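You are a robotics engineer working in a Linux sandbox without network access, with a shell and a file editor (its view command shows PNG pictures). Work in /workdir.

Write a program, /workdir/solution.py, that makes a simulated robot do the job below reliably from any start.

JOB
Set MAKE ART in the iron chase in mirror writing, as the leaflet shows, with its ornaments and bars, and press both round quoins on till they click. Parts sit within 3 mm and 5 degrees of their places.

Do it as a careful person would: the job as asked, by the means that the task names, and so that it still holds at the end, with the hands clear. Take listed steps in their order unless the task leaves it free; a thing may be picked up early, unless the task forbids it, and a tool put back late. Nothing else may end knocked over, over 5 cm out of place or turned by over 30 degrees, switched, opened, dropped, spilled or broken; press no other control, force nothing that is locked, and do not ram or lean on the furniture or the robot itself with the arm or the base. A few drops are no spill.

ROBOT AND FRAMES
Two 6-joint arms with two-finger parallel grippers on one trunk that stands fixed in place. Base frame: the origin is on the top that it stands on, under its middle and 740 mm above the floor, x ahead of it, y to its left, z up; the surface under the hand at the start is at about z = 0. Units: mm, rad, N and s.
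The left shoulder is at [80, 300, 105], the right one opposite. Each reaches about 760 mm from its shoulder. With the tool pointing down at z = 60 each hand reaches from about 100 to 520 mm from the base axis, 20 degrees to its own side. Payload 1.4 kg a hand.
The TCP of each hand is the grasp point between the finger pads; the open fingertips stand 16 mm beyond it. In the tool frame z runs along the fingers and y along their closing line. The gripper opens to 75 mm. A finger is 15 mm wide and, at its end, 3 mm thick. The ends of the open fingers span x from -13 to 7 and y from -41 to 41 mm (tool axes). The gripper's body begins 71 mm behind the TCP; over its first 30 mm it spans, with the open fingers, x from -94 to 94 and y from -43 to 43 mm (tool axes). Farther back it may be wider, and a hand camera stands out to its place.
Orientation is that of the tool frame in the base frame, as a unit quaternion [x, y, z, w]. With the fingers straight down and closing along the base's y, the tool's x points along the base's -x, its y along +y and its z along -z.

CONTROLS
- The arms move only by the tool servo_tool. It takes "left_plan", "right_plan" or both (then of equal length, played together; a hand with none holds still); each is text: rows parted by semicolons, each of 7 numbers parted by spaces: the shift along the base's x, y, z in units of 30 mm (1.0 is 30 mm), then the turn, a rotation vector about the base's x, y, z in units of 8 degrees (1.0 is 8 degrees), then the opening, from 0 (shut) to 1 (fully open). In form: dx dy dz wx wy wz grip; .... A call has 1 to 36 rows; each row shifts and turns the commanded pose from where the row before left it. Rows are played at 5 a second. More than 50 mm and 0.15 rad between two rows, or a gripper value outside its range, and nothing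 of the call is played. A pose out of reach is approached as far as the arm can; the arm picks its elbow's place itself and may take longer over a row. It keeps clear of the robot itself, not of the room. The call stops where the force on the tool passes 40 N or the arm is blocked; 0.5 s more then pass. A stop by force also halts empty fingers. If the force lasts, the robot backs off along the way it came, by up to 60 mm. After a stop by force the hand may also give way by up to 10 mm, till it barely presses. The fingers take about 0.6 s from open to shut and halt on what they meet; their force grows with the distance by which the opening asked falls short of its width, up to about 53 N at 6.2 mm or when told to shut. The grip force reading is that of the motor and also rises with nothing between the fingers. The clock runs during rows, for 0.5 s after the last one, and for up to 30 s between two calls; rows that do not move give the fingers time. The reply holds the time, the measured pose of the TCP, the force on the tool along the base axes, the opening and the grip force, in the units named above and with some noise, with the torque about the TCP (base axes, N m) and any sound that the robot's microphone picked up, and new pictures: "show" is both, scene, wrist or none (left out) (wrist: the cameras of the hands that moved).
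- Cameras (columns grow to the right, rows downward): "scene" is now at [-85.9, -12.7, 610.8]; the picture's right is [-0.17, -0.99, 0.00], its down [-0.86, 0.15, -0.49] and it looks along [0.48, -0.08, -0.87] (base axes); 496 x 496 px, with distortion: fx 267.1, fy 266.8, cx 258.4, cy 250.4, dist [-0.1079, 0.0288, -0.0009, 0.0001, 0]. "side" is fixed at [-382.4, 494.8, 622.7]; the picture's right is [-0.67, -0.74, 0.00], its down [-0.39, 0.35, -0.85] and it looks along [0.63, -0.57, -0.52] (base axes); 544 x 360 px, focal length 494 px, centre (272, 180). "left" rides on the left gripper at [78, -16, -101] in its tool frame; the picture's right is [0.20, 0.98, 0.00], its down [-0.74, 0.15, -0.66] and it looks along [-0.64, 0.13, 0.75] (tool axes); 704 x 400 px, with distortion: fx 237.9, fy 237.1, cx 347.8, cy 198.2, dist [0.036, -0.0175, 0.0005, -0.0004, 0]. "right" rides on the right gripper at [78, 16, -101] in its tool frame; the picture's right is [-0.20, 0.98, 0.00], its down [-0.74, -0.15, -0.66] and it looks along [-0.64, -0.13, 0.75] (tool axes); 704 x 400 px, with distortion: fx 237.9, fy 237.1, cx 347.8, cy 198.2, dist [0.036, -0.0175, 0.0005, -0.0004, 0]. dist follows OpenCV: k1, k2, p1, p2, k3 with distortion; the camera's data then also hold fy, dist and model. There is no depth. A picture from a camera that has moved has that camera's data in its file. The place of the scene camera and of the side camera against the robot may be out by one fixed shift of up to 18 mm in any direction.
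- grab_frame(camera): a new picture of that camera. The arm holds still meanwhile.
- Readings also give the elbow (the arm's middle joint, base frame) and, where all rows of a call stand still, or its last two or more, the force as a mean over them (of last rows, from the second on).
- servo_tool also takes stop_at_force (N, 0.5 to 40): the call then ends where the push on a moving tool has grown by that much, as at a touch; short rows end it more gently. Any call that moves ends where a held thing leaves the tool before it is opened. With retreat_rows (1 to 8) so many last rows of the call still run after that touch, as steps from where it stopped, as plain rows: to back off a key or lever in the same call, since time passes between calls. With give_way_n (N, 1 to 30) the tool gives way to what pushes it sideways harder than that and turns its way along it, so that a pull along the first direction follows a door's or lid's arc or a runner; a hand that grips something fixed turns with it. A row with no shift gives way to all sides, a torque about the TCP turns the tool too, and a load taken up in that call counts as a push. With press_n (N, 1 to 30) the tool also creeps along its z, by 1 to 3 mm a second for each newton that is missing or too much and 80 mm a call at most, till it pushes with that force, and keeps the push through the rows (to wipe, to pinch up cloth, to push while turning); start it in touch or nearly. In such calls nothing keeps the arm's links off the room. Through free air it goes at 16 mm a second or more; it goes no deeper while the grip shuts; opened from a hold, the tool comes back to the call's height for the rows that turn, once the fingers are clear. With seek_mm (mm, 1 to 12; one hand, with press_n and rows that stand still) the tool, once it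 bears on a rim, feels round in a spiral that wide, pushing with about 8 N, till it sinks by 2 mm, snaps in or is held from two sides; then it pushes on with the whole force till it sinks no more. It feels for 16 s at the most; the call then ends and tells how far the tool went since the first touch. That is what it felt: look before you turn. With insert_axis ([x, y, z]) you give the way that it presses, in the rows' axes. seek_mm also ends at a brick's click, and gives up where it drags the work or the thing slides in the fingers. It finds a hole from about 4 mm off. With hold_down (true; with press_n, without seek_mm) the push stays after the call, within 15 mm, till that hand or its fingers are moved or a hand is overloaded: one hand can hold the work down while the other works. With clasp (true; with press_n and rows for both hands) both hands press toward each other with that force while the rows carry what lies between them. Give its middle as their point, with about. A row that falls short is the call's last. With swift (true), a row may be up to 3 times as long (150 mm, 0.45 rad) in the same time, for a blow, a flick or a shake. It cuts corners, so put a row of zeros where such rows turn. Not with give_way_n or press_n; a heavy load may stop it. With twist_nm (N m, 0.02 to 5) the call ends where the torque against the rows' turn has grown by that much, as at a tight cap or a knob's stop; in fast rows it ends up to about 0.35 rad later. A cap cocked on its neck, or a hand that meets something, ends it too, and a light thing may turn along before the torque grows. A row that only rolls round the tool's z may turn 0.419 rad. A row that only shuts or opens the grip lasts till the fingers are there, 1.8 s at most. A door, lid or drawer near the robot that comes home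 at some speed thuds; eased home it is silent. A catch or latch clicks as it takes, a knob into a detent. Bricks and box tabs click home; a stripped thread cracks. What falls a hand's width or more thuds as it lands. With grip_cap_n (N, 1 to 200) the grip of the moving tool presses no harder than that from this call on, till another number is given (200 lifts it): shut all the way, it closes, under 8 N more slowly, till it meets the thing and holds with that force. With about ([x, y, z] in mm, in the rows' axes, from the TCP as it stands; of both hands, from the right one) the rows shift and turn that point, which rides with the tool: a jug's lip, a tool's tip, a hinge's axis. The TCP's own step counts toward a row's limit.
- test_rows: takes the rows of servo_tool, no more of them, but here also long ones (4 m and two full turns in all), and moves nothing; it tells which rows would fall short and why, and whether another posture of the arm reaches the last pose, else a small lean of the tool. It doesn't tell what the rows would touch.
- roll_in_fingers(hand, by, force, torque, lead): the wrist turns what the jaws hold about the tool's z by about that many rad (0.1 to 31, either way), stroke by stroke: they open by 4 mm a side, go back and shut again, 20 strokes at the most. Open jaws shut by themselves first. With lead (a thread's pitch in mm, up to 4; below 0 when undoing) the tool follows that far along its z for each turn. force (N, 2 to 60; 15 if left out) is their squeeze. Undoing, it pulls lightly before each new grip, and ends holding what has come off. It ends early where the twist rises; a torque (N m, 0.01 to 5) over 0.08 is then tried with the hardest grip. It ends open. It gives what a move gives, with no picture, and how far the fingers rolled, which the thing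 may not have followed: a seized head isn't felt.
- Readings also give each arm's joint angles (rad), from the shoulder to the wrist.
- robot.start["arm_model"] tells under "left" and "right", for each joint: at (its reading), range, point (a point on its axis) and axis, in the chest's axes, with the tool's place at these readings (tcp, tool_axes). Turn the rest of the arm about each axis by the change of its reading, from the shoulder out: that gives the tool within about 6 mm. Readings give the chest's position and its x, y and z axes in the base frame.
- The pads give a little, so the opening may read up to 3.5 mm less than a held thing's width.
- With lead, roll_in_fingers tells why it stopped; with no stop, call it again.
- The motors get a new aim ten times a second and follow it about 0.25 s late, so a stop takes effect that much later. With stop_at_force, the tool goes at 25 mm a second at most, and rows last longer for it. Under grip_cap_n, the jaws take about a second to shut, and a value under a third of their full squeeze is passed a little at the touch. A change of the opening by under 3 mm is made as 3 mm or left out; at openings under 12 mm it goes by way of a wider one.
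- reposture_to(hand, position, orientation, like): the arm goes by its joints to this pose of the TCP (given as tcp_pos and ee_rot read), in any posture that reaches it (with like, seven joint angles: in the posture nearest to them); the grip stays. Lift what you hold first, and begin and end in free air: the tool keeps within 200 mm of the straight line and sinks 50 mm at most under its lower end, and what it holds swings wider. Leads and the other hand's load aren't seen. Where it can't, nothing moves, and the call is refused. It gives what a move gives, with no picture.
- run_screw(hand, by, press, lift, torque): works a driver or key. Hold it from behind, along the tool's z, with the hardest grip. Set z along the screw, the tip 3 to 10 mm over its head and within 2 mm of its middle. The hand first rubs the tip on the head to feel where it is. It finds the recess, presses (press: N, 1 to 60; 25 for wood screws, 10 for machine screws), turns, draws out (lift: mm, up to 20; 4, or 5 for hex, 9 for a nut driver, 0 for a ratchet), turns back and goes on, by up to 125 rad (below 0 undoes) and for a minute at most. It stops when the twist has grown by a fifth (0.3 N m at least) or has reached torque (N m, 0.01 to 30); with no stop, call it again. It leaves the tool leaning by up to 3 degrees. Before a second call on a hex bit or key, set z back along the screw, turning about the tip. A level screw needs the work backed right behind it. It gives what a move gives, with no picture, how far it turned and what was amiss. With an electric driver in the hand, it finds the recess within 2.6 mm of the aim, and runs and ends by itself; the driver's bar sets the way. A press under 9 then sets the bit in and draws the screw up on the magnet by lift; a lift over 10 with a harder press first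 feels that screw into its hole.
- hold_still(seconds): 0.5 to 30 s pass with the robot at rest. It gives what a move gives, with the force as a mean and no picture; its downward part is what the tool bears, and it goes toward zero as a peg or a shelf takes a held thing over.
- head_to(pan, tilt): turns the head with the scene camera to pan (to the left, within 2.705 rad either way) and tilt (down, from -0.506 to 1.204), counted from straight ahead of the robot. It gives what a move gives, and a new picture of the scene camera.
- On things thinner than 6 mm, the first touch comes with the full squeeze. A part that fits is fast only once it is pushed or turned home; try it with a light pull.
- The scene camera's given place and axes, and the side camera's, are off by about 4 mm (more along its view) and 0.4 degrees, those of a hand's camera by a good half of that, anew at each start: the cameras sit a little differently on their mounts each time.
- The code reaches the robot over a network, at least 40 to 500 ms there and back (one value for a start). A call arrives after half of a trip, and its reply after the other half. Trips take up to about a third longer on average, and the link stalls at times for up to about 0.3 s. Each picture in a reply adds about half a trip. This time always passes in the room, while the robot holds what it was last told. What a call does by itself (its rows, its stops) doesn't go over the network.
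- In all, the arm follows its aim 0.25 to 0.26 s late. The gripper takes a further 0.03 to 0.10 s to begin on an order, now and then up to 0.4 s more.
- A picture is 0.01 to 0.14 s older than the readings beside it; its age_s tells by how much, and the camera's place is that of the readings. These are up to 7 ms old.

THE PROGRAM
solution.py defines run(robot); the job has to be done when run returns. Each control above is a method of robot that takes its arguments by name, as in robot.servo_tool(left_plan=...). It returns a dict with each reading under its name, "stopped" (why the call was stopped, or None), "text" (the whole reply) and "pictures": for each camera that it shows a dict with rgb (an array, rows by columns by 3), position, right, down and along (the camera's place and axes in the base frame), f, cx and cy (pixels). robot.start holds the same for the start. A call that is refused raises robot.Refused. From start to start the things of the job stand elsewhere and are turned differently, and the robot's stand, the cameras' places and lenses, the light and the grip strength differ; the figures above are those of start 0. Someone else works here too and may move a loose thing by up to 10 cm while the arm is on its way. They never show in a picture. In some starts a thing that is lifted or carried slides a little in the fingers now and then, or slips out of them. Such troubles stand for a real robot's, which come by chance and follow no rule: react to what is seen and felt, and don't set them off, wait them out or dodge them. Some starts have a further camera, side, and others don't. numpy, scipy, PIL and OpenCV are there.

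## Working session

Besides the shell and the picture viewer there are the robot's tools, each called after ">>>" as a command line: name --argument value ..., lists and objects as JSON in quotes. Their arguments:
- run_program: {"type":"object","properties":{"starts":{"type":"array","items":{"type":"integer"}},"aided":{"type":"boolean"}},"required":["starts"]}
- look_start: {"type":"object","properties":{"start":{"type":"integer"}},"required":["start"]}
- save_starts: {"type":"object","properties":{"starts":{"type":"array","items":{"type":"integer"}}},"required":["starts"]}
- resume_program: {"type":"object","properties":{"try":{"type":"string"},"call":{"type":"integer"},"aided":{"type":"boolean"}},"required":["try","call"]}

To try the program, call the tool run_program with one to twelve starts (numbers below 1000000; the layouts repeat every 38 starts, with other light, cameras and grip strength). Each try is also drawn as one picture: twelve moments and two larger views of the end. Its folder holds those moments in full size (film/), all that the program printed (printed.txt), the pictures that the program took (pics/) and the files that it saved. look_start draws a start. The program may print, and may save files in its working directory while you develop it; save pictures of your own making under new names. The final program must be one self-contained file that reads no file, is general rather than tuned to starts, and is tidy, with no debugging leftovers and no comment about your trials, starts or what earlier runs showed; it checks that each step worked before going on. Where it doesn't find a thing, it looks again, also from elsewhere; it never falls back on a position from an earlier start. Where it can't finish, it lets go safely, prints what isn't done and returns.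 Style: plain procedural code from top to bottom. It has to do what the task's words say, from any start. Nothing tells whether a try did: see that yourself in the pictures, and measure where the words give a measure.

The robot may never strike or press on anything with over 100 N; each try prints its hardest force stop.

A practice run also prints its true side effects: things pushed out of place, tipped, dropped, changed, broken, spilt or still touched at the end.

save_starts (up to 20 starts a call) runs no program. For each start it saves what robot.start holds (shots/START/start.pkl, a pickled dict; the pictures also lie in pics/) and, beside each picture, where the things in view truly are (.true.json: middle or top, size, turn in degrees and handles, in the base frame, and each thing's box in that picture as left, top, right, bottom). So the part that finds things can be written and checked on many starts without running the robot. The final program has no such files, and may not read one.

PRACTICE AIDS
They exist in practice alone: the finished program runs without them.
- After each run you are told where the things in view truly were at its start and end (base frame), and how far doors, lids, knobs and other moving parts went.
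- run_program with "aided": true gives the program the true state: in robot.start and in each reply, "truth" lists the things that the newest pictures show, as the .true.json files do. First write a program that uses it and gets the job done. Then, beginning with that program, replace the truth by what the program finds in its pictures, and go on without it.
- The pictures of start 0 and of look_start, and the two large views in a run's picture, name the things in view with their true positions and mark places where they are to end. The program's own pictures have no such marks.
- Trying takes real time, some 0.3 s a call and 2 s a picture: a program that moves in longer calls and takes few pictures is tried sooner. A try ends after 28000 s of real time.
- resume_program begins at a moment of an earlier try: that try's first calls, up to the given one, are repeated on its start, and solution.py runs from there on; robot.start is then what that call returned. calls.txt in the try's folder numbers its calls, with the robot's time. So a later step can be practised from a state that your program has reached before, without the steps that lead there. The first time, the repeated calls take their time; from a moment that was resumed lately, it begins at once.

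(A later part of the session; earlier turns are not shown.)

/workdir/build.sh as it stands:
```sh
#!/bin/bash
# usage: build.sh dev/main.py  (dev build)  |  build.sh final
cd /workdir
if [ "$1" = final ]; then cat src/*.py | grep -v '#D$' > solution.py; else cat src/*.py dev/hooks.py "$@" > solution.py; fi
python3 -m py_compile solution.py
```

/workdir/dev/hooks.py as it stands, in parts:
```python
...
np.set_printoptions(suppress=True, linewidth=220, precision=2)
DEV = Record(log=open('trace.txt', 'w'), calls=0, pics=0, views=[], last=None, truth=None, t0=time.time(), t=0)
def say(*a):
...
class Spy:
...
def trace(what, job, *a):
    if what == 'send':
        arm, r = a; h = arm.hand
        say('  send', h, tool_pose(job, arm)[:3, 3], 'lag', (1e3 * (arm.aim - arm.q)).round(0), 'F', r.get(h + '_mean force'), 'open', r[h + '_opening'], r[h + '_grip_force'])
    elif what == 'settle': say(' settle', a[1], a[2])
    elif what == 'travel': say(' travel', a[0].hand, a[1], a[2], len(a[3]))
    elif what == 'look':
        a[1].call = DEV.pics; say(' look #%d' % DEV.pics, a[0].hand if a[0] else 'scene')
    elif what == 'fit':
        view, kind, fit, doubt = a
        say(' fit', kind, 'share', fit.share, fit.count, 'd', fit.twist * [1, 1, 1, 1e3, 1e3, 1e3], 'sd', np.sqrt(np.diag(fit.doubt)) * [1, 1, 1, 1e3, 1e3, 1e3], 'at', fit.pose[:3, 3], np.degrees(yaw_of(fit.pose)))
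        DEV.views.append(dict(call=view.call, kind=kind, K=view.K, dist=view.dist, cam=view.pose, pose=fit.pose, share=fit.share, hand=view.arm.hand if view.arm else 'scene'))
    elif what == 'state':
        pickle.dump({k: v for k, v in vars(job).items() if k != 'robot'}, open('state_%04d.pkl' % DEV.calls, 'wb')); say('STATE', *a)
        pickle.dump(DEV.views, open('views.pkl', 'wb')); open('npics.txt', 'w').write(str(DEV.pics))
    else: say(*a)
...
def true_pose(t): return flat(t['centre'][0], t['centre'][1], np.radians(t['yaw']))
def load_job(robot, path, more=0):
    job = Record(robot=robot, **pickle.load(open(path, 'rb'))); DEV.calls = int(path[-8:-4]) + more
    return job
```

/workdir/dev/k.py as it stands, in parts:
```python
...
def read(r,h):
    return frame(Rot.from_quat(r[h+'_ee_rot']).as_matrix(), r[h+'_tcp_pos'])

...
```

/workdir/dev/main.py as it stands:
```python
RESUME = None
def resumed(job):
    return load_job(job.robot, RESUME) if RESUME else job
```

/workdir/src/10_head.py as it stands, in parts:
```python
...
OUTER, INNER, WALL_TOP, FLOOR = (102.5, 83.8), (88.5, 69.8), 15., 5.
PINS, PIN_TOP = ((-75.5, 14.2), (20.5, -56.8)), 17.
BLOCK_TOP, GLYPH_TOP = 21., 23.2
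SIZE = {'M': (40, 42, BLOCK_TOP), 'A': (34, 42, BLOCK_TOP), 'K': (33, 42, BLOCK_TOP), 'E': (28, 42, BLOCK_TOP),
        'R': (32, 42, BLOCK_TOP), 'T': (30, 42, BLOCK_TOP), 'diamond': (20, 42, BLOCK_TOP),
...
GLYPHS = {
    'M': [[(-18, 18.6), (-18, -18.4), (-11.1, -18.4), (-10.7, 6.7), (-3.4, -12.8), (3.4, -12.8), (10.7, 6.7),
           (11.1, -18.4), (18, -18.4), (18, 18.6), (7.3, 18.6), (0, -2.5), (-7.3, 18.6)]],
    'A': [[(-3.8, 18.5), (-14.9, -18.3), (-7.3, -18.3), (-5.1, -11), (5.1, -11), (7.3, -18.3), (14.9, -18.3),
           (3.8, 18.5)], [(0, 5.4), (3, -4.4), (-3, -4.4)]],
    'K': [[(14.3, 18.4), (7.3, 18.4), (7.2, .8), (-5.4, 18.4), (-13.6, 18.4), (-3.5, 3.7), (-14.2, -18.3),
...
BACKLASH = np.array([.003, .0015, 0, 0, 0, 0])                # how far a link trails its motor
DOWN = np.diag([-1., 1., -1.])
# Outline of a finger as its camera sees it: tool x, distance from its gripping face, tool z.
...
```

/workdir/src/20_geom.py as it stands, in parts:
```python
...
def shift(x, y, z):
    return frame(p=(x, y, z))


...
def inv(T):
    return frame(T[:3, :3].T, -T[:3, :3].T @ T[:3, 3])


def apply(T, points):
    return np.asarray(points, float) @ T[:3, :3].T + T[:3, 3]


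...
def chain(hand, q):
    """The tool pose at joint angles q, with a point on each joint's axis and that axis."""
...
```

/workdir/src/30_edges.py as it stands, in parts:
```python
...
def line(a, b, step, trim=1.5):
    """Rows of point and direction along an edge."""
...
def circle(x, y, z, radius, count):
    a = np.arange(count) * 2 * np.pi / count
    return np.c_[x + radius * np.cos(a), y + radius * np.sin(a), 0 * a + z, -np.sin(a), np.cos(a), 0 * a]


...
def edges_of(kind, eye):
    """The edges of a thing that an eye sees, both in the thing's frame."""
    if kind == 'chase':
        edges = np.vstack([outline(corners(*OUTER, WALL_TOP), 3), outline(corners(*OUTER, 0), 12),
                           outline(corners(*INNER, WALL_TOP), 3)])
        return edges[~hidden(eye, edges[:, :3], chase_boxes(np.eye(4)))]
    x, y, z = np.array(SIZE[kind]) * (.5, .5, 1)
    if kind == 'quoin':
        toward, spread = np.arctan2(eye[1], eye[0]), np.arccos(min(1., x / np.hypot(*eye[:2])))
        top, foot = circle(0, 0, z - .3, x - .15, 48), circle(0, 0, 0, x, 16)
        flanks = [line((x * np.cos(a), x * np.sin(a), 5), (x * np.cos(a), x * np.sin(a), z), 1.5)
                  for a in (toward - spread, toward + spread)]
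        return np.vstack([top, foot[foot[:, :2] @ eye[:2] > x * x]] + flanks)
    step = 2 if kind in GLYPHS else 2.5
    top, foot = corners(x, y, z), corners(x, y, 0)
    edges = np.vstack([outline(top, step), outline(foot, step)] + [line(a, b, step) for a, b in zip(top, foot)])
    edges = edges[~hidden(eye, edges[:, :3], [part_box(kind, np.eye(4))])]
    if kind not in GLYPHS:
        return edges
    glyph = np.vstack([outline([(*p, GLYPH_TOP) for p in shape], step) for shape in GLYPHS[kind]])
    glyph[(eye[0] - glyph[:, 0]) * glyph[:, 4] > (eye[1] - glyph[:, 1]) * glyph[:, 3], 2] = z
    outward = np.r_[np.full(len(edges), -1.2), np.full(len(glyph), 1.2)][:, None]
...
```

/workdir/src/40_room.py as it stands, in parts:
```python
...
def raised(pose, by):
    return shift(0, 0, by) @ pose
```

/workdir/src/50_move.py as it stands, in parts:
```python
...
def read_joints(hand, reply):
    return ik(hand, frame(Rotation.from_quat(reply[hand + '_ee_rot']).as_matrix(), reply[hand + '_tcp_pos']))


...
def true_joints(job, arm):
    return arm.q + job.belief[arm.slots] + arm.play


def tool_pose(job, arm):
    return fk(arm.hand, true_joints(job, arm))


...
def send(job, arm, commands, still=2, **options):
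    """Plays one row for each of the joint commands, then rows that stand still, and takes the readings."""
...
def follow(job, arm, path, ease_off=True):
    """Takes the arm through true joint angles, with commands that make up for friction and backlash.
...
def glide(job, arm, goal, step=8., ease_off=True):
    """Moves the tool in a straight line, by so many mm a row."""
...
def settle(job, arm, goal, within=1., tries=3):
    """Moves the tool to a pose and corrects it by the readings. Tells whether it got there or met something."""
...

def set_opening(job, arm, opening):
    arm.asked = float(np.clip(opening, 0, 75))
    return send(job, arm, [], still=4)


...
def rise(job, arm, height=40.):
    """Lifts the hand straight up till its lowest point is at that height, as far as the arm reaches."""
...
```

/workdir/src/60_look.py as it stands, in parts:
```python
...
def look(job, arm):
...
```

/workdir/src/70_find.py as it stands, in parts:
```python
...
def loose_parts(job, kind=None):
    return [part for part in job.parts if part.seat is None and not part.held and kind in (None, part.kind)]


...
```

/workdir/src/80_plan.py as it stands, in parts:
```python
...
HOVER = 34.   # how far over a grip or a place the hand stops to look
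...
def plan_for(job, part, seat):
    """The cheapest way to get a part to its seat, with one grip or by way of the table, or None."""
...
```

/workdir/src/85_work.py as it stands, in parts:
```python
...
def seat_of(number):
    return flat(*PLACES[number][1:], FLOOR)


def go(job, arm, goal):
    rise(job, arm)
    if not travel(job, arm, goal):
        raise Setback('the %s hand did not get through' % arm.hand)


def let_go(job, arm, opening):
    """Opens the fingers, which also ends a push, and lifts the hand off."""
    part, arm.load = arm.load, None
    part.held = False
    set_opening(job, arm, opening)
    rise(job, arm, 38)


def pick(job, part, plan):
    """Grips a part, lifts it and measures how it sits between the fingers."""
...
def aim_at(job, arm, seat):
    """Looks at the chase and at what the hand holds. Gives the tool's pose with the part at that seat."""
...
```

```bash
cd /workdir && python3 - <<'E'
import re
s=open('src/30_edges.py').read()
old=s[s.index("        top, foot = circle(0, 0, z - .3"):s.index("    step = 2 if kind in GLYPHS")]
new='''        top, foot = circle(0, 0, z - .3, x - .15, 48), circle(0, 0, 0, QUOIN_FOOT, 32)
        flanks = [line((x * np.cos(a), x * np.sin(a), 8), (x * np.cos(a), x * np.sin(a), z), 1.5)
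                  for a in (toward - spread, toward + spread)]
        return np.vstack([top, foot[foot[:, :2] @ eye[:2] > QUOIN_FOOT * (x + .35 * eye[2])]] + flanks)
'''
s=s.replace(old,new); open('src/30_edges.py','w').write(s)
s=open('src/10_head.py').read()
s=s.replace("BLOCK_TOP, GLYPH_TOP = 21., 23.2\n","BLOCK_TOP, GLYPH_TOP, QUOIN_FOOT = 21., 23.2, 11.1\n"); open('src/10_head.py','w').write(s)
E
cat > dev/g3.py <<'E'
def resumed(job): return job
def tq(job):
    ch = [true_pose(t) for t in DEV.truth if 'chase' in t['name']]
    if ch: DEV.chase = ch[0]
    qs = [(apply(inv(DEV.chase), t['centre']) - (*DEV.pin, 15), t['tilt']) for t in DEV.truth if 'quoin' in t['name']]
    return min(qs, key=lambda q: np.linalg.norm(q[0])) if qs else None
def rel(job, arm, seat):
    T = inv(job.chase) @ tool_pose(job, arm) @ arm.load.in_hand
    return apply(T, (0, 0, 10)) - seat[:3, 3] - (0, 0, 10), np.degrees(T[:2, 2])
def run(robot):
    robot = Spy(robot); job = load_job(robot, '/workdir/runs/018_start29/state_0574.pkl')
    arm = job.arms['right']; print('check', arm.q - read_joints('right', robot.start))
    number = 12; DEV.pin = PINS[0]
    part, plan = min(((p, plan_for(job, p, seat_of(number))) for p in loose_parts(job, 'quoin')), key=lambda x: x[1].cost)
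    pick(job, part, plan); seat = plan.seat
    go(job, arm, raised(job.chase @ seat @ inv(part.in_hand), HOVER))
    for off, wide in (((0, 0), 6), ((-2, 0), 12), ((-2, 4), 12), ((-2, -4), 12), ((-5, 0), 12), ((2, 2), 12), ((-1, 3), 6)):
        over = shift(*off, 0) @ seat
        goal = aim_at(job, arm, over); print(off, wide, 'hover', rel(job, arm, seat), tq(job))
        settle(job, arm, raised(goal, 18), 1.5); print('  pre', rel(job, arm, seat))
        r = glide(job, arm, raised(goal, 9), 3); look(job, arm); print('  touch', rel(job, arm, seat), tq(job))
        r = send(job, arm, [], still=3, press_n=8, seek_mm=wide, insert_axis=[0, 0, -1]); 
        print('  ', [l for l in r['text'].split('\n') if not l.startswith(('t:', 'left_', 'right_', 'chest', 'head pan', 'left joints allow', 'right joints allow'))], r['t'], r['right_wrist_force'])
        arm.aim = arm.q
        r = send(job, arm, [], still=2, show='wrist'); print('  after', rel(job, arm, seat), tq(job), r['right_mean force'])
        r = glide(job, arm, raised(tool_pose(job, arm), 25), 5); print('  up', rel(job, arm, seat), r['right_mean force'])
        settle(job, arm, raised(goal, 27), 3)
E
./build.sh dev/g3.py
```

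```text
(no output)
```

>>> resume_program --try "018_start29" --call 574 --aided true

```text
start 29: the program ran to its end; ended at 1373 s after 92 calls; force stops 1, the hardest at 40 N; side effects: quoin is still touched; picture: runs/021_start29/film.png
truly, at the start (base frame, mm): iron chase middle [305.0, -94.0, 8.0], turned -90.0 degrees; letter m block middle [79.0, -126.0, 12.0], turned -57.0 degrees; letter a block middle [372.0, 67.0, 12.0], turned 160.0 degrees; letter k block middle [129.0, -42.0, 12.0], turned -70.0 degrees; letter e block middle [153.0, 311.0, 12.0], turned -16.0 degrees; diamond ornament block middle [257.0, 78.0, 12.0], turned 173.0 degrees; letter a block middle [368.0, 184.0, 12.0], turned -75.0 degrees; letter r block middle [133.0, 168.0, 12.0], turned -86.0 degrees; letter t block middle [318.0, 325.0, 12.0], turned 75.0 degrees; tree ornament block middle [294.0, 221.0, 12.0], turned -31.0 degrees; long spacing bar middle [405.0, -225.0, 7.0], turned 5.0 degrees; long spacing bar middle [173.0, -339.0, 7.0], turned -76.0 degrees; side bar middle [362.0, -291.0, 7.0], turned -152.0 degrees; round quoin middle [163.0, -176.0, 10.0], turned -60.0 degrees; round quoin middle [310.0, -449.0, 10.0], turned 150.0 degrees; ink tin middle [634.0, 370.0, 28.0], turned 0.0 degrees
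truly, at the end (base frame, mm): iron chase middle [305.0, -94.0, 8.0], turned -90.0 degrees; letter m block middle [354.0, -163.0, 17.0], turned -90.0 degrees; letter a block middle [354.0, -126.0, 17.0], turned -90.0 degrees; letter k block middle [354.0, -93.0, 17.0], turned -90.0 degrees; letter e block middle [354.0, -62.0, 17.0], turned -90.0 degrees; diamond ornament block middle [298.0, -173.0, 17.0], turned -90.0 degrees; letter a block middle [298.0, -147.0, 17.0], turned -90.0 degrees; letter r block middle [298.0, -113.0, 17.0], turned -90.0 degrees; letter t block middle [298.0, -82.0, 17.0], turned -90.0 degrees; tree ornament block middle [298.0, -57.0, 17.0], turned -90.0 degrees; long spacing bar middle [326.0, -115.0, 12.0], turned 90.0 degrees; long spacing bar middle [270.0, -115.0, 12.0], turned 90.0 degrees; side bar middle [318.0, -37.0, 12.0], turned 180.0 degrees; round quoin middle [303.0, -12.0, 23.0], turned -123.0 degrees; round quoin middle [310.0, -449.0, 10.0], turned 150.0 degrees; leaflet middle [596.0, -101.0, 133.0], turned -91.0 degrees
2.04])) (array([ 3.5, -7.2, 13. ]), 3)
   ['the right tool went since the first touch: [-1.3, 8.9, -3.7]'] 1228.8 [-0.7, -5.2, 6.8]
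  after (array([-9.6 , -9.08,  7.42]), array([ 1.47, -0.82])) (array([-6.5, -8.2,  9. ]), 2) [-0.03, -2.94, 7.84]
  up (array([ -3.68, -23.81,  18.51]), array([-0.52,  2.24])) [-2.83, -3.55, -2.47]
(-2, -4) 12 hover (array([ 3.35, -1.48, 14.58]), array([-2.53,  1.62])) (array([ 5.5, -1.2, 15. ]), 4)
  pre (array([ 0.83, -7.74, 11.91]), array([-1.11,  0.98]))
  touch (array([ 1.07, -7.99, 10.92]), array([-1.03,  0.91])) (array([ 4.5, -7.2, 13. ]), 3)
   ['the right tool went since the first touch: [-1.2, -0.3, 0.3]'] 1263.2 [0.4, -3.1, 8.2]
  after (array([ 0.79, -9.61, 11.22]), array([-0.59, -0.71])) (array([ 4.5, -8.2, 13. ]), 3) [0.05, -2.98, 7.6]
  up (array([  3.22, -23.74,  21.95]), array([-1.95,  2.23])) [-1.73, -3.24, -1.95]
(-5, 0) 12 hover (array([-2.13, -6.64, 14.09]), array([-1.04,  1.29])) (array([ 0.5, -7.2, 14. ]), 3)
  pre (array([-4.27, -6.31, 10.01]), array([-0.59,  1.69]))
  touch (array([-4.29, -7.32,  7.95]), array([-0.46,  1.86])) (array([-1.5, -6.2, 10. ]), 2)
   ['the right tool went since the first touch: [-0.5, 0.2, -0.3]'] 1298.0 [-0.2, -4.1, 9.0]
  after (array([-5.2 , -8.06,  7.34]), array([-1.08, -0.13])) (array([-1.5, -7.2,  9. ]), 3) [-0.68, -4.39, 8.39]
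  up (array([ -8.6 , -18.22,  17.38]), array([-1.01,  1.96])) [-2.67, -4.04, -1.76]
(2, 2) 12 hover (array([-5.08, -4.88, 16.26]), array([-0.88,  1.61])) (array([-3.5, -5.2, 16. ]), 2)
  pre (array([ 0.08, -5.23, 10.07]), array([0.31, 1.72]))
  touch (array([-0.98, -5.6 ,  8.03]), array([0.83, 1.5 ])) (array([ 1.5, -5.2, 10. ]), 1)
   ['the right tool went since the first touch: [-0.6, 0.3, -0.2]'] 1332.9 [-0.4, -4.0, 8.1]
  after (array([-2.32, -6.66,  7.66]), array([ 0.6 , -0.75])) (array([ 1.5, -5.2,  9. ]), 2) [-0.87, -4.54, 8.5]
  up (array([ -3.73, -17.77,  16.8 ]), array([-0.13,  1.53])) [-0.54, -1.74, -1.91]
(-1, 3) 6 hover (array([ 7.07,  5.41, 18.98]), array([0.72, 0.2 ])) (array([ 8.5,  4.8, 19. ]), 1)
  pre (array([ 2.35, -0.78, 12.79]), array([-1.38,  0.88]))
  touch (array([ 2.99, -1.02, 11.69]), array([-1.01,  0.49])) (array([ 6.5,  0.8, 13. ]), 1)
   ['the right tool went since the first touch: [-1.1, 0.6, 0.2]'] 1367.8 [-0.8, -4.5, 7.7]
  after (array([ 2.2 , -2.09, 11.95]), array([-0.62, -0.4 ])) (array([ 5.5, -0.2, 13. ]), 2) [-0.15, -4.31, 8.64]
  up (array([ -5.44, -12.6 ,  22.1 ]), array([0.59, 2.17])) [-1.09, -2.76, -1.67]
```

```bash
cd /workdir && head -24 runs/021_start29/printed.txt | cut -c1-250; grep -n 'TEXT' runs/021_start29/trace.txt | cut -c1-300 | head; awk -F'[][ ]' '$2>=586 && $2<=612' runs/021_start29/trace.txt | cut -c1-200
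```

```text
check [-0. -0.  0. -0.  0.  0.]
(0, 0) 6 hover (array([-0.37, -1.9 , 29.15]), array([0.44, 0.26])) (array([ 1.5, -2.2, 29. ]), 1)
  pre (array([ 0.34, -0.36, 16.12]), array([-0.1 ,  0.29]))
  touch (array([ 0.55, -1.41, 11.88]), array([-0.28, -0.35])) (array([ 2.5, -1.2, 13. ]), 1)
   ['the right tool went since the first touch: [-0.2, 8.7, -3.9]'] 1159.0 [-1.0, -3.1, 5.8]
  after (array([-8.56, -2.  ,  7.49]), array([ 1.29, -2.94])) (array([-5.5, -1.2, 10. ]), 4) [-1.11, -2.78, 7.06]
  up (array([-3.41, -9.32, 19.  ]), array([-0.27, -1.17])) [-2.54, -4.24, -2.03]
(-2, 0) 12 hover (array([ 2.76, -1.39, 16.5 ]), array([-2.12,  1.45])) (array([ 4.5, -1.2, 17. ]), 3)
  pre (array([ 1.87, -5.01, 12.41]), array([-0.96,  1.25]))
  touch (array([ 2.97, -5.03, 11.09]), array([-0.76,  0.71])) (array([ 6.5, -4.2, 13. ]), 2)
   ['the right tool went since the first touch: [-1.2, 0.1, 0.4]'] 1193.5 [0.0, -2.8, 7.0]
  after (array([ 2.41, -6.61, 11.55]), array([-0.52, -2.02])) (array([ 5.5, -5.2, 13. ]), 4) [0.36, -3.4, 7.65]
  up (array([  3.8 , -20.39,  21.39]), array([-1.19,  1.17])) [-2.34, -3.62, -2.07]
(-2, 4) 12 hover (array([-0.29, -5.32, 13.91]), array([-2.19,  2.13])) (array([ 1.5, -5.2, 14. ]), 4)
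  pre (array([-0.1 , -6.3 , 12.32]), array([-1.07,  1.98]))
  touch (array([-0.17, -7.18, 10.92]), array([-0.81,  2.04])) (array([ 3.5, -7.2, 13. ]), 3)
   ['the right tool went since the first touch: [-1.3, 8.9, -3.7]'] 1228.8 [-0.7, -5.2, 6.8]
  after (array([-9.6 , -9.08,  7.42]), array([ 1.47, -0.82])) (array([-6.5, -8.2,  9. ]), 2) [-0.03, -2.94, 7.84]
  up (array([ -3.68, -23.81,  18.51]), array([-0.52,  2.24])) [-2.83, -3.55, -2.47]
(-2, -4) 12 hover (array([ 3.35, -1.48, 14.58]), array([-2.53,  1.62])) (array([ 5.5, -1.2, 15. ]), 4)
  pre (array([ 0.83, -7.74, 11.91]), array([-1.11,  0.98]))
  touch (array([ 1.07, -7.99, 10.92]), array([-1.03,  0.91])) (array([ 4.5, -7.2, 13. ]), 3)
   ['the right tool went since the first touch: [-1.2, -0.3, 0.3]'] 1263.2 [0.4, -3.1, 8.2]
  after (array([ 0.79, -9.61, 11.22]), array([-0.59, -0.71])) (array([ 4.5, -8.2, 13. ]), 3) [0.05, -2.98, 7.6]
30:[590 1159s] TEXT servo_tool ['the right tool went since the first touch: [-0.2, 8.7, -3.9]']
49:[602 1194s] TEXT servo_tool ['the right tool went since the first touch: [-1.2, 0.1, 0.4]']
68:[614 1229s] TEXT servo_tool ['the right tool went since the first touch: [-1.3, 8.9, -3.7]']
87:[626 1263s] TEXT servo_tool ['the right tool went since the first touch: [-1.2, -0.3, 0.3]']
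106:[638 1298s] TEXT servo_tool ['the right tool went since the first touch: [-0.5, 0.2, -0.3]']
125:[650 1333s] TEXT servo_tool ['the right tool went since the first touch: [-0.6, 0.3, -0.2]']
144:[662 1368s] TEXT servo_tool ['the right tool went since the first touch: [-1.1, 0.6, 0.2]']
148:[665 1372s] TEXT servo_tool ['stopped in row 3 (right hand): the force on the tool passed its limit at 40 N (the readings are from after the stop); the commanded pose is now the measured one']
[586 1138s]   send right [318.7  -17.81  43.88] lag [ -5.  11. -20.  12.  -8.  -5.] F [-3.86, -3.94, -1.81] open 24.2 54.3
[587 1139s]   send right [318.47 -16.44  46.42] lag [  6. -18. -17.  10.   5.   1.] F [1.29, 0.6, -2.57] open 24.2 54.0
[587 1139s]  settle [11.31  3.05  4.79  1.95] 1.5
[588 1141s]   send right [317.27 -16.6   42.19] lag [  0.  24.  11. -13.  -0.   5.] F [1.45, 1.12, 6.28] open 24.2 53.9
[589 1142s]   send right [317.27 -16.6   42.19] lag [  0.  24.  11. -13.  -0.   5.] F [1.72, 1.83, 5.48] open 24.2 54.0
[589 1142s]  look #4 right
[590 1159s] TEXT servo_tool ['the right tool went since the first touch: [-0.2, 8.7, -3.9]']
[590 1159s]   send right [316.13  -7.88  37.74] lag [-23.  44. -37.  62.  20.  20.] F [0.17, 0.98, 9.17] open 24.2 53.9
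[591 1160s]   send right [316.03  -7.88  37.74] lag [-0.  0. -0.  0.  0.  0.] F [-1.11, -2.78, 7.06] open 24.2 54.2
[592 1163s]   send right [309.14 -12.69  49.3 ] lag [ -3. -30. -45.  15.  -8.   6.] F [-2.54, -4.24, -2.03] open 24.2 53.9
[593 1164s]   send right [307.42 -13.54  40.45] lag [-21. -15. -37.  21. -14.  19.] F [-4.18, -2.79, 0.74] open 24.2 53.9
[594 1166s]   send right [311.14 -16.84  43.04] lag [-17. -49. -35.  11. -31.  17.] F [-3.17, -2.14, -2.43] open 24.2 54.2
[595 1168s]   send right [317.97 -18.97  46.02] lag [ -9. -54. -44.   3. -27.  11.] F [2.24, 3.45, -0.82] open 24.2 53.8
[595 1168s]  settle [12.83 20.69 16.42 11.73] 3
[596 1169s]   send right [317.97 -18.97  46.12] lag [ -9. -54. -43.   3. -27.  11.] F [1.91, 2.79, -0.84] open 24.2 53.9
[596 1169s]  look #6 right
[596 1169s]  fit chase share 0.97 158 d [0.27 0.61 0.41 2.78 1.33 1.07] sd [0.2  0.18 0.22 2.99 3.06 2.01] at [305.77 -90.76   0.41] -89.74
[596 1169s]  fit quoin share 0.95 38 d [  0.12   0.07   0.08 -17.28 -14.39  -0.03] sd [ 0.52  0.57  0.81 12.32 13.25 10.  ] at [317.96 -18.31  22.02] -44.86
[597 1170s]   send right [313.98 -19.3   41.31] lag [  0. -23.  -4. -15.  11.  12.] F [3.51, 3.38, 6.65] open 24.2 54.0
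[598 1172s]   send right [313.94 -18.58  41.42] lag [ -9. -24. -30. -14.   9.   9.] F [-1.04, -1.1, 1.55] open 24.2 54.3
[599 1174s]   send right [314.34 -18.33  41.97] lag [ -8. -28. -36. -17.   3.   7.] F [-0.46, -0.74, 0.53] open 24.2 53.7
[599 1174s]  settle [5.04 9.53 9.1  8.38] 1.5
[600 1176s]   send right [314.24 -19.42  40.64] lag [ -8.  -9.   1. -25.  -9.  -3.] F [2.37, 3.38, 10.53] open 24.2 54.2
[601 1176s]   send right [314.19 -19.47  40.64] lag [ -8.  -9.   1. -24.  -9.  -3.] F [2.34, 2.69, 10.34] open 24.2 54.2
[601 1176s]  look #7 right
[602 1194s] TEXT servo_tool ['the right tool went since the first touch: [-1.2, 0.1, 0.4]']
[602 1194s]   send right [312.22 -19.07  41.06] lag [-31.  25. -50.  25.  26.  29.] F [0.11, 0.74, 9.5] open 24.2 54.1
[603 1194s]   send right [311.91 -18.97  41.06] lag [-1.  0. -1.  0.  0.  1.] F [0.36, -3.4, 7.65] open 24.2 54.3
[604 1197s]   send right [298.89 -20.26  50.92] lag [ -9. -28. -51.  18. -37.  11.] F [-2.34, -3.62, -2.07] open 24.2 53.6
[605 1199s]   send right [299.23 -19.17  42.58] lag [-23. -15. -33. -27. -42.  29.] F [-4.58, -3.49, 2.39] open 24.2 53.9
[606 1201s]   send right [310.91 -14.54  41.95] lag [-19. -43. -38.  -6. -50.  22.] F [-0.49, 0.34, -0.95] open 24.2 53.3
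[607 1203s]   send right [313.65 -16.41  44.19] lag [-18. -59. -38.   1. -53.  20.] F [-2.06, -1.4, -2.56] open 24.2 53.4
[607 1203s]  settle [21.91 25.36 16.93 13.78] 3
[608 1204s]   send right [313.68 -16.49  43.67] lag [-18. -57. -40.   3. -52.  20.] F [-1.02, -0.62, -2.24] open 24.2 53.7
[608 1204s]  look #9 right
[608 1204s]  fit chase share 0.99 163 d [0.43 0.11 0.54 2.89 0.6  2.35] sd [0.18 0.18 0.21 2.92 3.07 2.03] at [305.48 -90.95   0.54] -89.64
[608 1204s]  fit quoin share 0.85 34 d [  0.03   0.09  -0.08 -11.75 -11.09  -0.05] sd [ 0.61  0.67  0.89 12.59 13.65 10.  ] at [313.5  -15.46  19.49] -44.68
[609 1206s]   send right [311.15 -16.5   41.  ] lag [-17. -24.  -2. -22. -27.  20.] F [2.03, 3.16, 6.38] open 24.2 54.0
[610 1207s]   send right [311.65 -16.7   41.39] lag [-23. -28. -25. -28. -33.  26.] F [-1.15, -0.19, 2.41] open 24.2 54.2
[611 1209s]   send right [312.72 -16.92  42.02] lag [-27. -35. -29. -37. -41.  30.] F [-1.1, 2.25, 2.46] open 24.2 53.5
[611 1209s]  settle [10.18 13.63 13.   11.8 ] 1.5
[612 1211s]   send right [311.89 -16.85  40.61] lag [-16. -18.  16. -45. -26.  20.] F [0.25, 1.0, 8.98] open 24.2 53.8
```

```bash
cd /workdir && ls runs/021_start29 | head -20; tail -5 runs/021_start29/calls.txt | cut -c1-400; ls runs/021_start29/pics | head -5; grep -n "side bar\|gaps" runs/018_start29/trace.txt | tail -12 | cut -c1-220
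```

```text
calls.txt
film
film.png
pics
printed.txt
solution.py
trace.txt
662 1367.8 s servo_tool
663 1368.9 s servo_tool
664 1371.4 s servo_tool
665 1372.5 s servo_tool
666 1373.4 s servo_tool
631_right.json
631_right.png
634_right.json
634_right.png
639_right.json
1155:[531 1030s] PLAN side bar right 0.49 14 34 1.49 None
1161:[534 1041s]  fit side bar share 0.71 108 d [-0.57 -0.46 -0.32  0.2  -0.75  2.87] sd [0.18 0.14 0.6  5.93 5.74 2.53] at [ 362.93 -289.09   -0.72] 28.75
1171:[539 1050s]  fit side bar share 0.63 62 d [  1.03   0.54  -0.62  -5.02 -27.09 -11.62] sd [ 0.16  0.21  0.94  9.46 19.72  4.1 ] at [ 364.91 -288.6    36.59] 28.32
1179:[542 1057s]  fit side bar share 0.58 58 d [-0.   -0.47  0.38  3.97  2.72  7.94] sd [ 0.14  0.21  1.15  8.06 17.56  3.9 ] at [315.31 -26.94  41.02] 0.42
1185:[544 1059s]  fit side bar share 0.59 60 d [ 0.02 -0.05 -0.26  0.42 -3.35  0.38] sd [ 0.14  0.2   1.13  8.53 19.26  3.83] at [314.44 -28.36  29.96] -0.11
1197:[550 1069s]  fit side bar share 0.7 69 d [  0.    -0.06   0.22   0.43 -25.43   2.2 ] sd [ 0.13  0.19  0.83  8.02 14.33  3.95] at [316.61 -28.38  38.13] 0.09
1203:[552 1071s]  fit side bar share 0.72 71 d [ 0.04 -0.02 -0.16  0.6  -7.99  0.12] sd [ 0.12  0.18  0.71  7.98 12.22  3.86] at [315.66 -27.37  31.87] 0.19
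1215:[560 1086s] STATE 11 side bar
1220:[562 1088s]  fit side bar share 0.79 121 d [-0.94 -1.29  0.03  0.16 -0.01 -3.19] sd [0.14 0.1  0.25 2.98 2.97 2.63] at [318.16 -29.35   4.97] 0.02
1221:[562 1088s] gaps side bar [7.21 0.94] -0.18
1242:[574 1108s]  fit side bar share 0.92 109 d [  0.25  -0.57   0.    -0.3   -0.06 -16.22] sd [0.13 0.09 0.25 2.89 2.96 2.57] at [319.02 -36.46   4.72] -0.95
1243:[574 1108s] gaps side bar [-0.57  0.7 ] -1.11
```

```bash
cd /workdir && python3 - <<'E'
s=open('dev/hooks.py').read()
s=s.replace("        arm, r = a; h = arm.hand\n","        arm, r = a; h = arm.hand\n        DEV.data.append((h, arm.q, arm.aim, r.get(h + '_mean force'), r[h + '_wrist_force'], r[h + '_ft_torque'], DEV.calls))\n")
s=s.replace("DEV = Record(","DEV = Record(data=[], ")
s=s.replace("open('npics.txt', 'w').write(str(DEV.pics))","open('npics.txt', 'w').write(str(DEV.pics)); pickle.dump(DEV.data, open('data.pkl', 'wb'))")
open('dev/hooks.py','w').write(s)
E
head -9 dev/g3.py > dev/gq.py
cat > dev/g4.py <<'E'
def run(robot):
    robot = Spy(robot); job = load_job(robot, '/workdir/runs/018_start29/state_0574.pkl')
    arm = job.arms['right']
    number = 12; DEV.pin = PINS[0]
    part, plan = min(((p, plan_for(job, p, seat_of(number))) for p in loose_parts(job, 'quoin')), key=lambda x: x[1].cost)
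    pick(job, part, plan); seat = plan.seat
    print([ (t['name'], apply(inv(true_pose([t for t in DEV.truth if 'chase' in t['name']][0])), t['centre'])) for t in DEV.truth if 'bar' in t['name']] if any('chase' in t['name'] for t in DEV.truth) else '')
    go(job, arm, raised(job.chase @ seat @ inv(part.in_hand), HOVER))
    goal = aim_at(job, arm, seat); print('hover', rel(job, arm, seat), tq(job)); print([(t['name'], t['centre'], t['yaw']) for t in DEV.truth])
    print('camera in chase', (inv(job.chase) @ tool_pose(job, arm) @ arm.mount)[:3, 3] - seat[:3, 3], 'in hand', part.in_hand)
    base = arm.aim.copy()
    for j in (3, 4):
        for d in (10, 15, 20, 25, 30, 25, 20, 15, 10, 5, 0, -10, 0):
            q0 = arm.q; send(job, arm, [base + np.eye(6)[j] * d * 1e-3]); print(j, d, (1e3 * (arm.q - base)).round(1), rel(job, arm, seat)[0])
    over = shift(-7, 0, 0) @ seat
    goal = aim_at(job, arm, over)
    settle(job, arm, raised(goal, 18), 1.5)
    glide(job, arm, raised(goal, 2), 3); look(job, arm); print('touch', rel(job, arm, seat), tq(job))
    base = arm.aim.copy()
    for j, d in ((0, .02), (0, -.02), (3, .05), (3, -.05), (4, .05), (4, -.05), (5, .05), (5, -.05), (1, .03), (2, .03)):
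        r = send(job, arm, [base + np.eye(6)[j] * d / 2, base + np.eye(6)[j] * d]); print(j, d, rel(job, arm, seat)[0], r['right_mean force'])
    rise(job, arm); trace('state', job)
E
./build.sh dev/gq.py dev/g4.py
```

```text
(no output)
```

>>> resume_program --try "018_start29" --call 574 --aided true

```text
start 29: the program ran to its end; ended at 1193 s after 53 calls; force stops 0; side effects: quoin is still touched; picture: runs/022_start29/film.png
truly, at the start (base frame, mm): iron chase middle [305.0, -94.0, 8.0], turned -90.0 degrees; letter m block middle [79.0, -126.0, 12.0], turned -57.0 degrees; letter a block middle [372.0, 67.0, 12.0], turned 160.0 degrees; letter k block middle [129.0, -42.0, 12.0], turned -70.0 degrees; letter e block middle [153.0, 311.0, 12.0], turned -16.0 degrees; diamond ornament block middle [257.0, 78.0, 12.0], turned 173.0 degrees; letter a block middle [368.0, 184.0, 12.0], turned -75.0 degrees; letter r block middle [133.0, 168.0, 12.0], turned -86.0 degrees; letter t block middle [318.0, 325.0, 12.0], turned 75.0 degrees; tree ornament block middle [294.0, 221.0, 12.0], turned -31.0 degrees; long spacing bar middle [405.0, -225.0, 7.0], turned 5.0 degrees; long spacing bar middle [173.0, -339.0, 7.0], turned -76.0 degrees; side bar middle [362.0, -291.0, 7.0], turned -152.0 degrees; round quoin middle [163.0, -176.0, 10.0], turned -60.0 degrees; round quoin middle [310.0, -449.0, 10.0], turned 150.0 degrees; ink tin middle [634.0, 370.0, 28.0], turned 0.0 degrees
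truly, at the end (base frame, mm): iron chase middle [306.0, -94.0, 8.0], turned -90.0 degrees; letter m block middle [354.0, -163.0, 17.0], turned -90.0 degrees; letter a block middle [354.0, -126.0, 17.0], turned -90.0 degrees; letter k block middle [354.0, -92.0, 17.0], turned -90.0 degrees; letter e block middle [354.0, -62.0, 17.0], turned -90.0 degrees; diamond ornament block middle [298.0, -173.0, 17.0], turned -90.0 degrees; letter a block middle [298.0, -146.0, 17.0], turned -90.0 degrees; letter r block middle [298.0, -113.0, 17.0], turned -90.0 degrees; letter t block middle [298.0, -82.0, 17.0], turned -90.0 degrees; tree ornament block middle [298.0, -56.0, 17.0], turned -90.0 degrees; long spacing bar middle [326.0, -115.0, 12.0], turned 90.0 degrees; long spacing bar middle [270.0, -115.0, 12.0], turned 90.0 degrees; side bar middle [319.0, -40.0, 12.0], turned 179.0 degrees; round quoin middle [316.0, -17.0, 48.0], turned -125.0 degrees; round quoin middle [310.0, -449.0, 10.0], turned 150.0 degrees; leaflet middle [596.0, -101.0, 133.0], turned -91.0 degrees
5.0, 12.0], 90.0), ('side bar', [319.0, -39.0, 12.0], 179.0), ('round quoin', [318.0, -19.0, 45.0], -126.0), ('round quoin', [310.0, -449.0, 10.0], 150.0), ('leaflet', [596.0, -101.0, 133.0], -91.0)]
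camera in chase [ 85.36 -17.23 152.75] in hand [[ 0.71 -0.7  -0.   -2.52]
 [-0.7  -0.71  0.   -0.31]
 [-0.    0.   -1.   22.78]
 [ 0.    0.    0.    1.  ]]
3 10 [  4.4 -12.8  18.2  -2.5   1.3   3. ] [ 1.86 -2.36 30.82]
3 15 [  4.4 -13.7  20.6   0.1   1.8   3.1] [ 2.83 -3.24 30.38]
3 20 [  3.9 -15.1  21.8   4.3   0.2   4.9] [ 4.25 -3.72 30.28]
3 25 [  3.1 -15.1  21.5   6.4   2.4   5.7] [ 4.54 -4.05 30.37]
3 30 [  4.7 -13.4  20.9  13.8  -0.6   1.2] [ 6.2  -4.88 30.84]
3 25 [  4.6 -11.7  18.1  14.8  -0.6   1.3] [ 5.84 -4.59 31.06]
3 20 [  4.5 -11.9  19.   14.2  -0.6   1.5] [ 5.92 -4.64 30.86]
3 15 [  3.2 -10.9  13.4  14.6   0.9   1.4] [ 4.63 -3.96 31.78]
3 10 [  2.9 -10.9  14.2   7.5   2.2   0.3] [ 3.33 -3.13 31.3 ]
3 5 [ 2.8 -8.8 11.6 10.   2.4  0.4] [ 3.35 -3.15 31.2 ]
3 0 [  3.  -10.2  13.   -1.9   1.1   0.2] [ 1.47 -1.32 30.51]
3 -10 [ 3.8 -8.5 11.3 -9.9  0.2 -0.6] [-0.35  0.34 30.54]
3 0 [  2.9 -10.6  17.7  -6.2   1.1   0.3] [ 1.67 -1.47 29.24]
4 10 [  2.  -10.7  18.2  -9.5   8.8   1.2] [ 0.45 -1.86 28.86]
4 15 [  2.9 -10.8  18.4  -9.5   8.8   0.3] [ 0.48 -1.92 28.81]
4 20 [ 1.9 -9.6 15.6 -6.7 15.   1.2] [-0.24 -2.69 29.38]
4 25 [ 1.9 -9.6 15.6 -6.7 15.   1.2] [-0.24 -2.69 29.38]
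4 30 [  2.8 -10.6  17.2  -8.   20.9   0.3] [-0.83 -3.63 28.87]
4 25 [  2.7 -10.9  17.7  -8.2  20.9   0.5] [-0.76 -3.68 28.75]
4 20 [  2.6 -10.5  17.4  -8.   19.    0.6] [-0.57 -3.37 28.88]
4 15 [  2.1 -10.9  18.   -8.2  19.    1. ] [-0.48 -3.42 28.74]
4 10 [ 3.  -8.9 15.3 -4.9 13.2  1.6] [ 0.24 -2.66 29.53]
4 5 [ 2.3 -9.1 15.2 -4.6 13.2  2.2] [ 0.27 -2.66 29.57]
4 0 [  2.2 -10.1  17.2  -7.    9.    1. ] [ 0.7  -2.09 29.15]
4 -10 [ 1.8 -8.4 14.  -6.6  0.8  1.3] [ 1.03 -0.4  30.02]
4 0 [ 1.8 -8.4 14.  -6.6  0.8  1.3] [ 1.03 -0.4  30.02]
touch (array([-3.78, -3.51,  9.07]), array([-0.6 ,  0.64])) (array([-2.5, -4.2, 10. ]), 1)
0 0.02 [-3.58 -3.44  7.97] [0.49, 0.49, 5.8]
0 -0.02 [-3.09 -2.68  8.19] [-3.76, 1.59, 7.0]
3 0.05 [-1.85 -3.77  8.13] [0.81, 1.78, 5.01]
3 -0.05 [-2.9  -2.37  7.93] [-1.15, 0.46, 7.62]
4 0.05 [-3.26 -3.53  7.86] [0.57, 1.87, 7.36]
4 -0.05 [-1.44 -1.25  8.34] [-0.61, 3.66, 6.59]
5 0.05 [-1.54 -1.71  7.92] [-0.36, 4.15, 7.37]
5 -0.05 [-2.7  -2.67  8.02] [0.4, 1.99, 5.98]
1 0.03 [-2.54 -2.38  8.35] [-3.47, -1.57, 8.84]
2 0.03 [-2.06 -2.28  7.59] [1.71, 5.46, 9.64]
```

```bash
cd /workdir && cat > dev/h1.py <<'E'
exec(open('dev/lib.py').read())
D=pickle.load(open('runs/022_start29/data.pkl','rb'))
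L=[];T=[]
for h,q,aim,Fm,F,M,c in D:
    G,p,a=chain(h,q); F=np.array(Fm if Fm is not None else F); M=np.array(M)*1e3
    tau=np.cross(a,G[:3,3]-p)@F+a@M
    L.append(aim-q);T.append(-tau)
L=np.array(L);T=np.array(T)
for j in range(6):
    A=np.c_[L[:,j],np.ones(len(L))];x=np.linalg.lstsq(A,T[:,j],rcond=None)[0]
    print(j,x/1e3,'res',np.std(A@x-T[:,j])/1e3)
print(np.c_[L*1e3,T/1e3][-14:])
E
python3 dev/h1.py; head -3 runs/022_start29/printed.txt | cut -c1-900
```

```text
0 [68.8   0.09] res 0.18844774075168727
1 [83.29 -0.89] res 0.7940010660980195
2 [84.18  0.74] res 0.6385406868738731
3 [-3.55 -0.19] res 0.50831862738606
4 [ 6.25 -0.02] res 0.11673780412687951
5 [1.25 0.04] res 0.0641475565667412
[[ -6.79  14.86 -17.62  -6.12 -10.06   4.55  -0.1   -1.02  -1.86  -1.2   -0.25   0.21]
 [ -6.89  22.92  23.05 -42.41 -11.87   3.67  -0.57   3.03   2.49   0.39  -0.08  -0.04]
 [ -6.89  22.92  23.05 -42.41 -11.87   3.67  -0.6    2.8    2.35   0.43  -0.06  -0.05]
 [  5.43  29.99  12.13 -31.31  -6.92   5.62   0.02   2.09   1.36  -0.11   0.17  -0.02]
 [-20.61  29.01  14.4  -32.82 -19.     5.75  -1.5    2.49   1.2   -0.49  -0.41   0.13]
 [ -3.13  31.45  11.14  14.01 -19.53   5.47  -0.22   1.95   1.6    0.27   0.01  -0.03]
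 [ -3.09  32.14  10.01 -77.91 -16.53   8.2   -0.43   2.68   1.46  -0.42  -0.07   0.05]
 [ -3.83  32.62   9.42 -29.    27.26   8.92  -0.29   2.73   2.02   0.11   0.16   0.  ]
 [-12.17  31.45   8.22 -28.47 -44.73   7.51  -1.12   2.5    2.05   0.3   -0.35   0.01]
 [-11.93  34.98   3.49 -29.12  -4.94  13.42  -1.1    2.8    2.37   0.39  -0.19   0.07]
 [ -9.08  34.34   4.56 -21.47   0.05 -13.19  -0.43   2.25   1.75   0.18   0.01  -0.05]
 [ -9.48  61.66   6.31 -25.73  -2.69  11.84  -0.55   3.08   1.02  -1.01  -0.08   0.18]
 [ -9.94  45.06  17.54  -8.42  -1.08   9.25  -0.85   3.81   3.56   0.91   0.01  -0.02]
 [ -5.36 -17.51  -9.36   2.6   -1.88   7.97  -0.07  -0.97  -0.59   0.11  -0.16   0.11]]
[('long spacing bar', array([21., 21., 12.])), ('long spacing bar', array([ 21., -35.,  12.])), ('side bar', array([-55.,  14.,  12.]))]
hover (array([-0.67, -1.06, 30.25]), array([1.3 , 0.52])) (array([ 0.5, -1.2, 30. ]), 1)
[('iron chase', [305.0, -94.0, 8.0], -90.0), ('letter m block', [354.0, -163.0, 17.0], -90.0), ('letter a block', [354.0, -126.0, 17.0], -90.0), ('letter k block', [354.0, -92.0, 17.0], -90.0), ('letter e block', [354.0, -62.0, 17.0], -90.0), ('diamond ornament block', [298.0, -173.0, 17.0], -90.0), ('letter a block', [298.0, -146.0, 17.0], -90.0), ('letter r block', [298.0, -113.0, 17.0], -90.0), ('letter t block', [298.0, -82.0, 17.0], -90.0), ('tree ornament block', [298.0, -56.0, 17.0], -90.0), ('long spacing bar', [326.0, -115.0, 12.0], 90.0), ('long spacing bar', [270.0, -115.0, 12.0], 90.0), ('side bar', [319.0, -39.0, 12.0], 179.0), ('round quoin', [318.0, -19.0, 45.0], -126.0), ('round quoin', [310.0, -449.0, 10.0], 150.0), ('leaflet', [596.0, -101.0, 133.0], -91.0)]
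```

```bash
cd /workdir && python3 - <<'E'
s=open('src/10_head.py').read()
s=s.replace("DOWN = np.diag","STIFFNESS = np.array([80, 80, 80, 10, 10, 10]) * 1e3          # N mm for each rad that it trails\nSHOULDER, WRIST = [1], [3, 4]\nDOWN = np.diag")
s=s.replace("(20.5, -56.8)), 17.","(20.5, -56.8)), 15.")
open('src/10_head.py','w').write(s)
s=open('src/50_move.py').read()
s=s.replace('''def set_opening(job''','''def joints_toward(job, arm, carried, point):
    """Joint angles that take a point of the tool to a point in the room by the shoulder and the wrist alone.
    Friction holds the other joints fast meanwhile, so such a move ends more exactly than one of all joints."""
    q = true_joints(job, arm)
    for _ in range(3):
        pose, origins, axes = chain(arm.hand, q)
        at = apply(pose, carried)
        q[SHOULDER + WRIST] += np.linalg.solve(np.cross(axes, at - origins)[SHOULDER + WRIST].T, point - at)
    return q


def turn_joints(job, arm, which, goal, rows):
    """Turns only these joints to their angles in goal."""
    here = true_joints(job, arm)
    goal = np.where(np.isin(range(6), which), goal, here)
    return follow(job, arm, np.linspace(here, goal, rows + 1)[1:], ease_off=which == SHOULDER)


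def bear_down(job, arm, carried, force):
    """Presses straight down with a point of the tool and eases off again. Tells whether a click was heard."""
    pose, origins, axes = chain(arm.hand, true_joints(job, arm))
    lead = np.cross(axes, apply(pose, carried) - origins) @ (0, 0, -force) / STIFFNESS
    ramp = list(np.linspace(0, 1, 13)[1:])
    reply = send(job, arm, [arm.q + share * lead for share in ramp + [1] * 4 + ramp[::-2] + [0]])
    return any(word in line for line in reply['text'].split('\\n') if line.startswith('heard')
               for word in ('snap', 'click'))


def set_opening(job''')
open('src/50_move.py','w').write(s)
E
cat > dev/g5.py <<'E'
def peck(job, arm, seat, off):
    foot, target = arm.load.in_hand[:3, 3], seat[:3, 3] * (1, 1, 0) + (*off, PIN_TOP)
    for k in range(4):
        aim_at(job, arm, seat)
        q = joints_toward(job, arm, arm.load.in_hand[:3, 3], apply(job.chase, target))
        err = (q - true_joints(job, arm))[WRIST] * (240, 170)
        print('   line', rel(job, arm, seat), tq(job), err)
        if np.linalg.norm(err) < .7: break
        for _ in range(3):
            turn_joints(job, arm, WRIST, q, 1)
            if np.linalg.norm((q - true_joints(job, arm))[WRIST] * (240, 170)) < .6: break
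    q = joints_toward(job, arm, arm.load.in_hand[:3, 3], apply(job.chase, target - (0, 0, 7)))
    r = turn_joints(job, arm, SHOULDER, q, 6); a = rel(job, arm, seat)
    aim_at(job, arm, seat); print(off, 'peck', a, rel(job, arm, seat), tq(job), r['right_mean force'], [l for l in r['text'].split('\n') if 'heard' in l])
def run(robot):
    robot = Spy(robot); job = load_job(robot, '/workdir/runs/018_start29/state_0574.pkl')
    arm = job.arms['right']
    number = 12; DEV.pin = PINS[0]
    part, plan = min(((p, plan_for(job, p, seat_of(number))) for p in loose_parts(job, 'quoin')), key=lambda x: x[1].cost)
    pick(job, part, plan); seat = plan.seat
    go(job, arm, raised(job.chase @ seat @ inv(part.in_hand), HOVER))
    settle(job, arm, raised(aim_at(job, arm, seat), 19), 2.5)
    for off in ((0, 0), (-1.5, 0), (-3, 0), (-1.5, 1.5), (-1.5, -1.5), (-1.5, 3), (-1.5, -3), (1, 0), (-4.5, 0), (-1.5, 0)):
        peck(job, arm, seat, off)
        if off == (-1.5, 0) and DEV.calls > 640: break
        q = joints_toward(job, arm, arm.load.in_hand[:3, 3], apply(job.chase, seat[:3, 3] + (0, 0, 19)))
        turn_joints(job, arm, SHOULDER, q, 4)
    print('press', bear_down(job, arm, arm.load.in_hand[:3, 3], 30), rel(job, arm, seat))
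    let_go(job, arm, part.width + 10); look(job, arm); print(tq(job)); trace('state', job)
E
./build.sh dev/gq.py dev/g5.py
```

```text
(no output)
```

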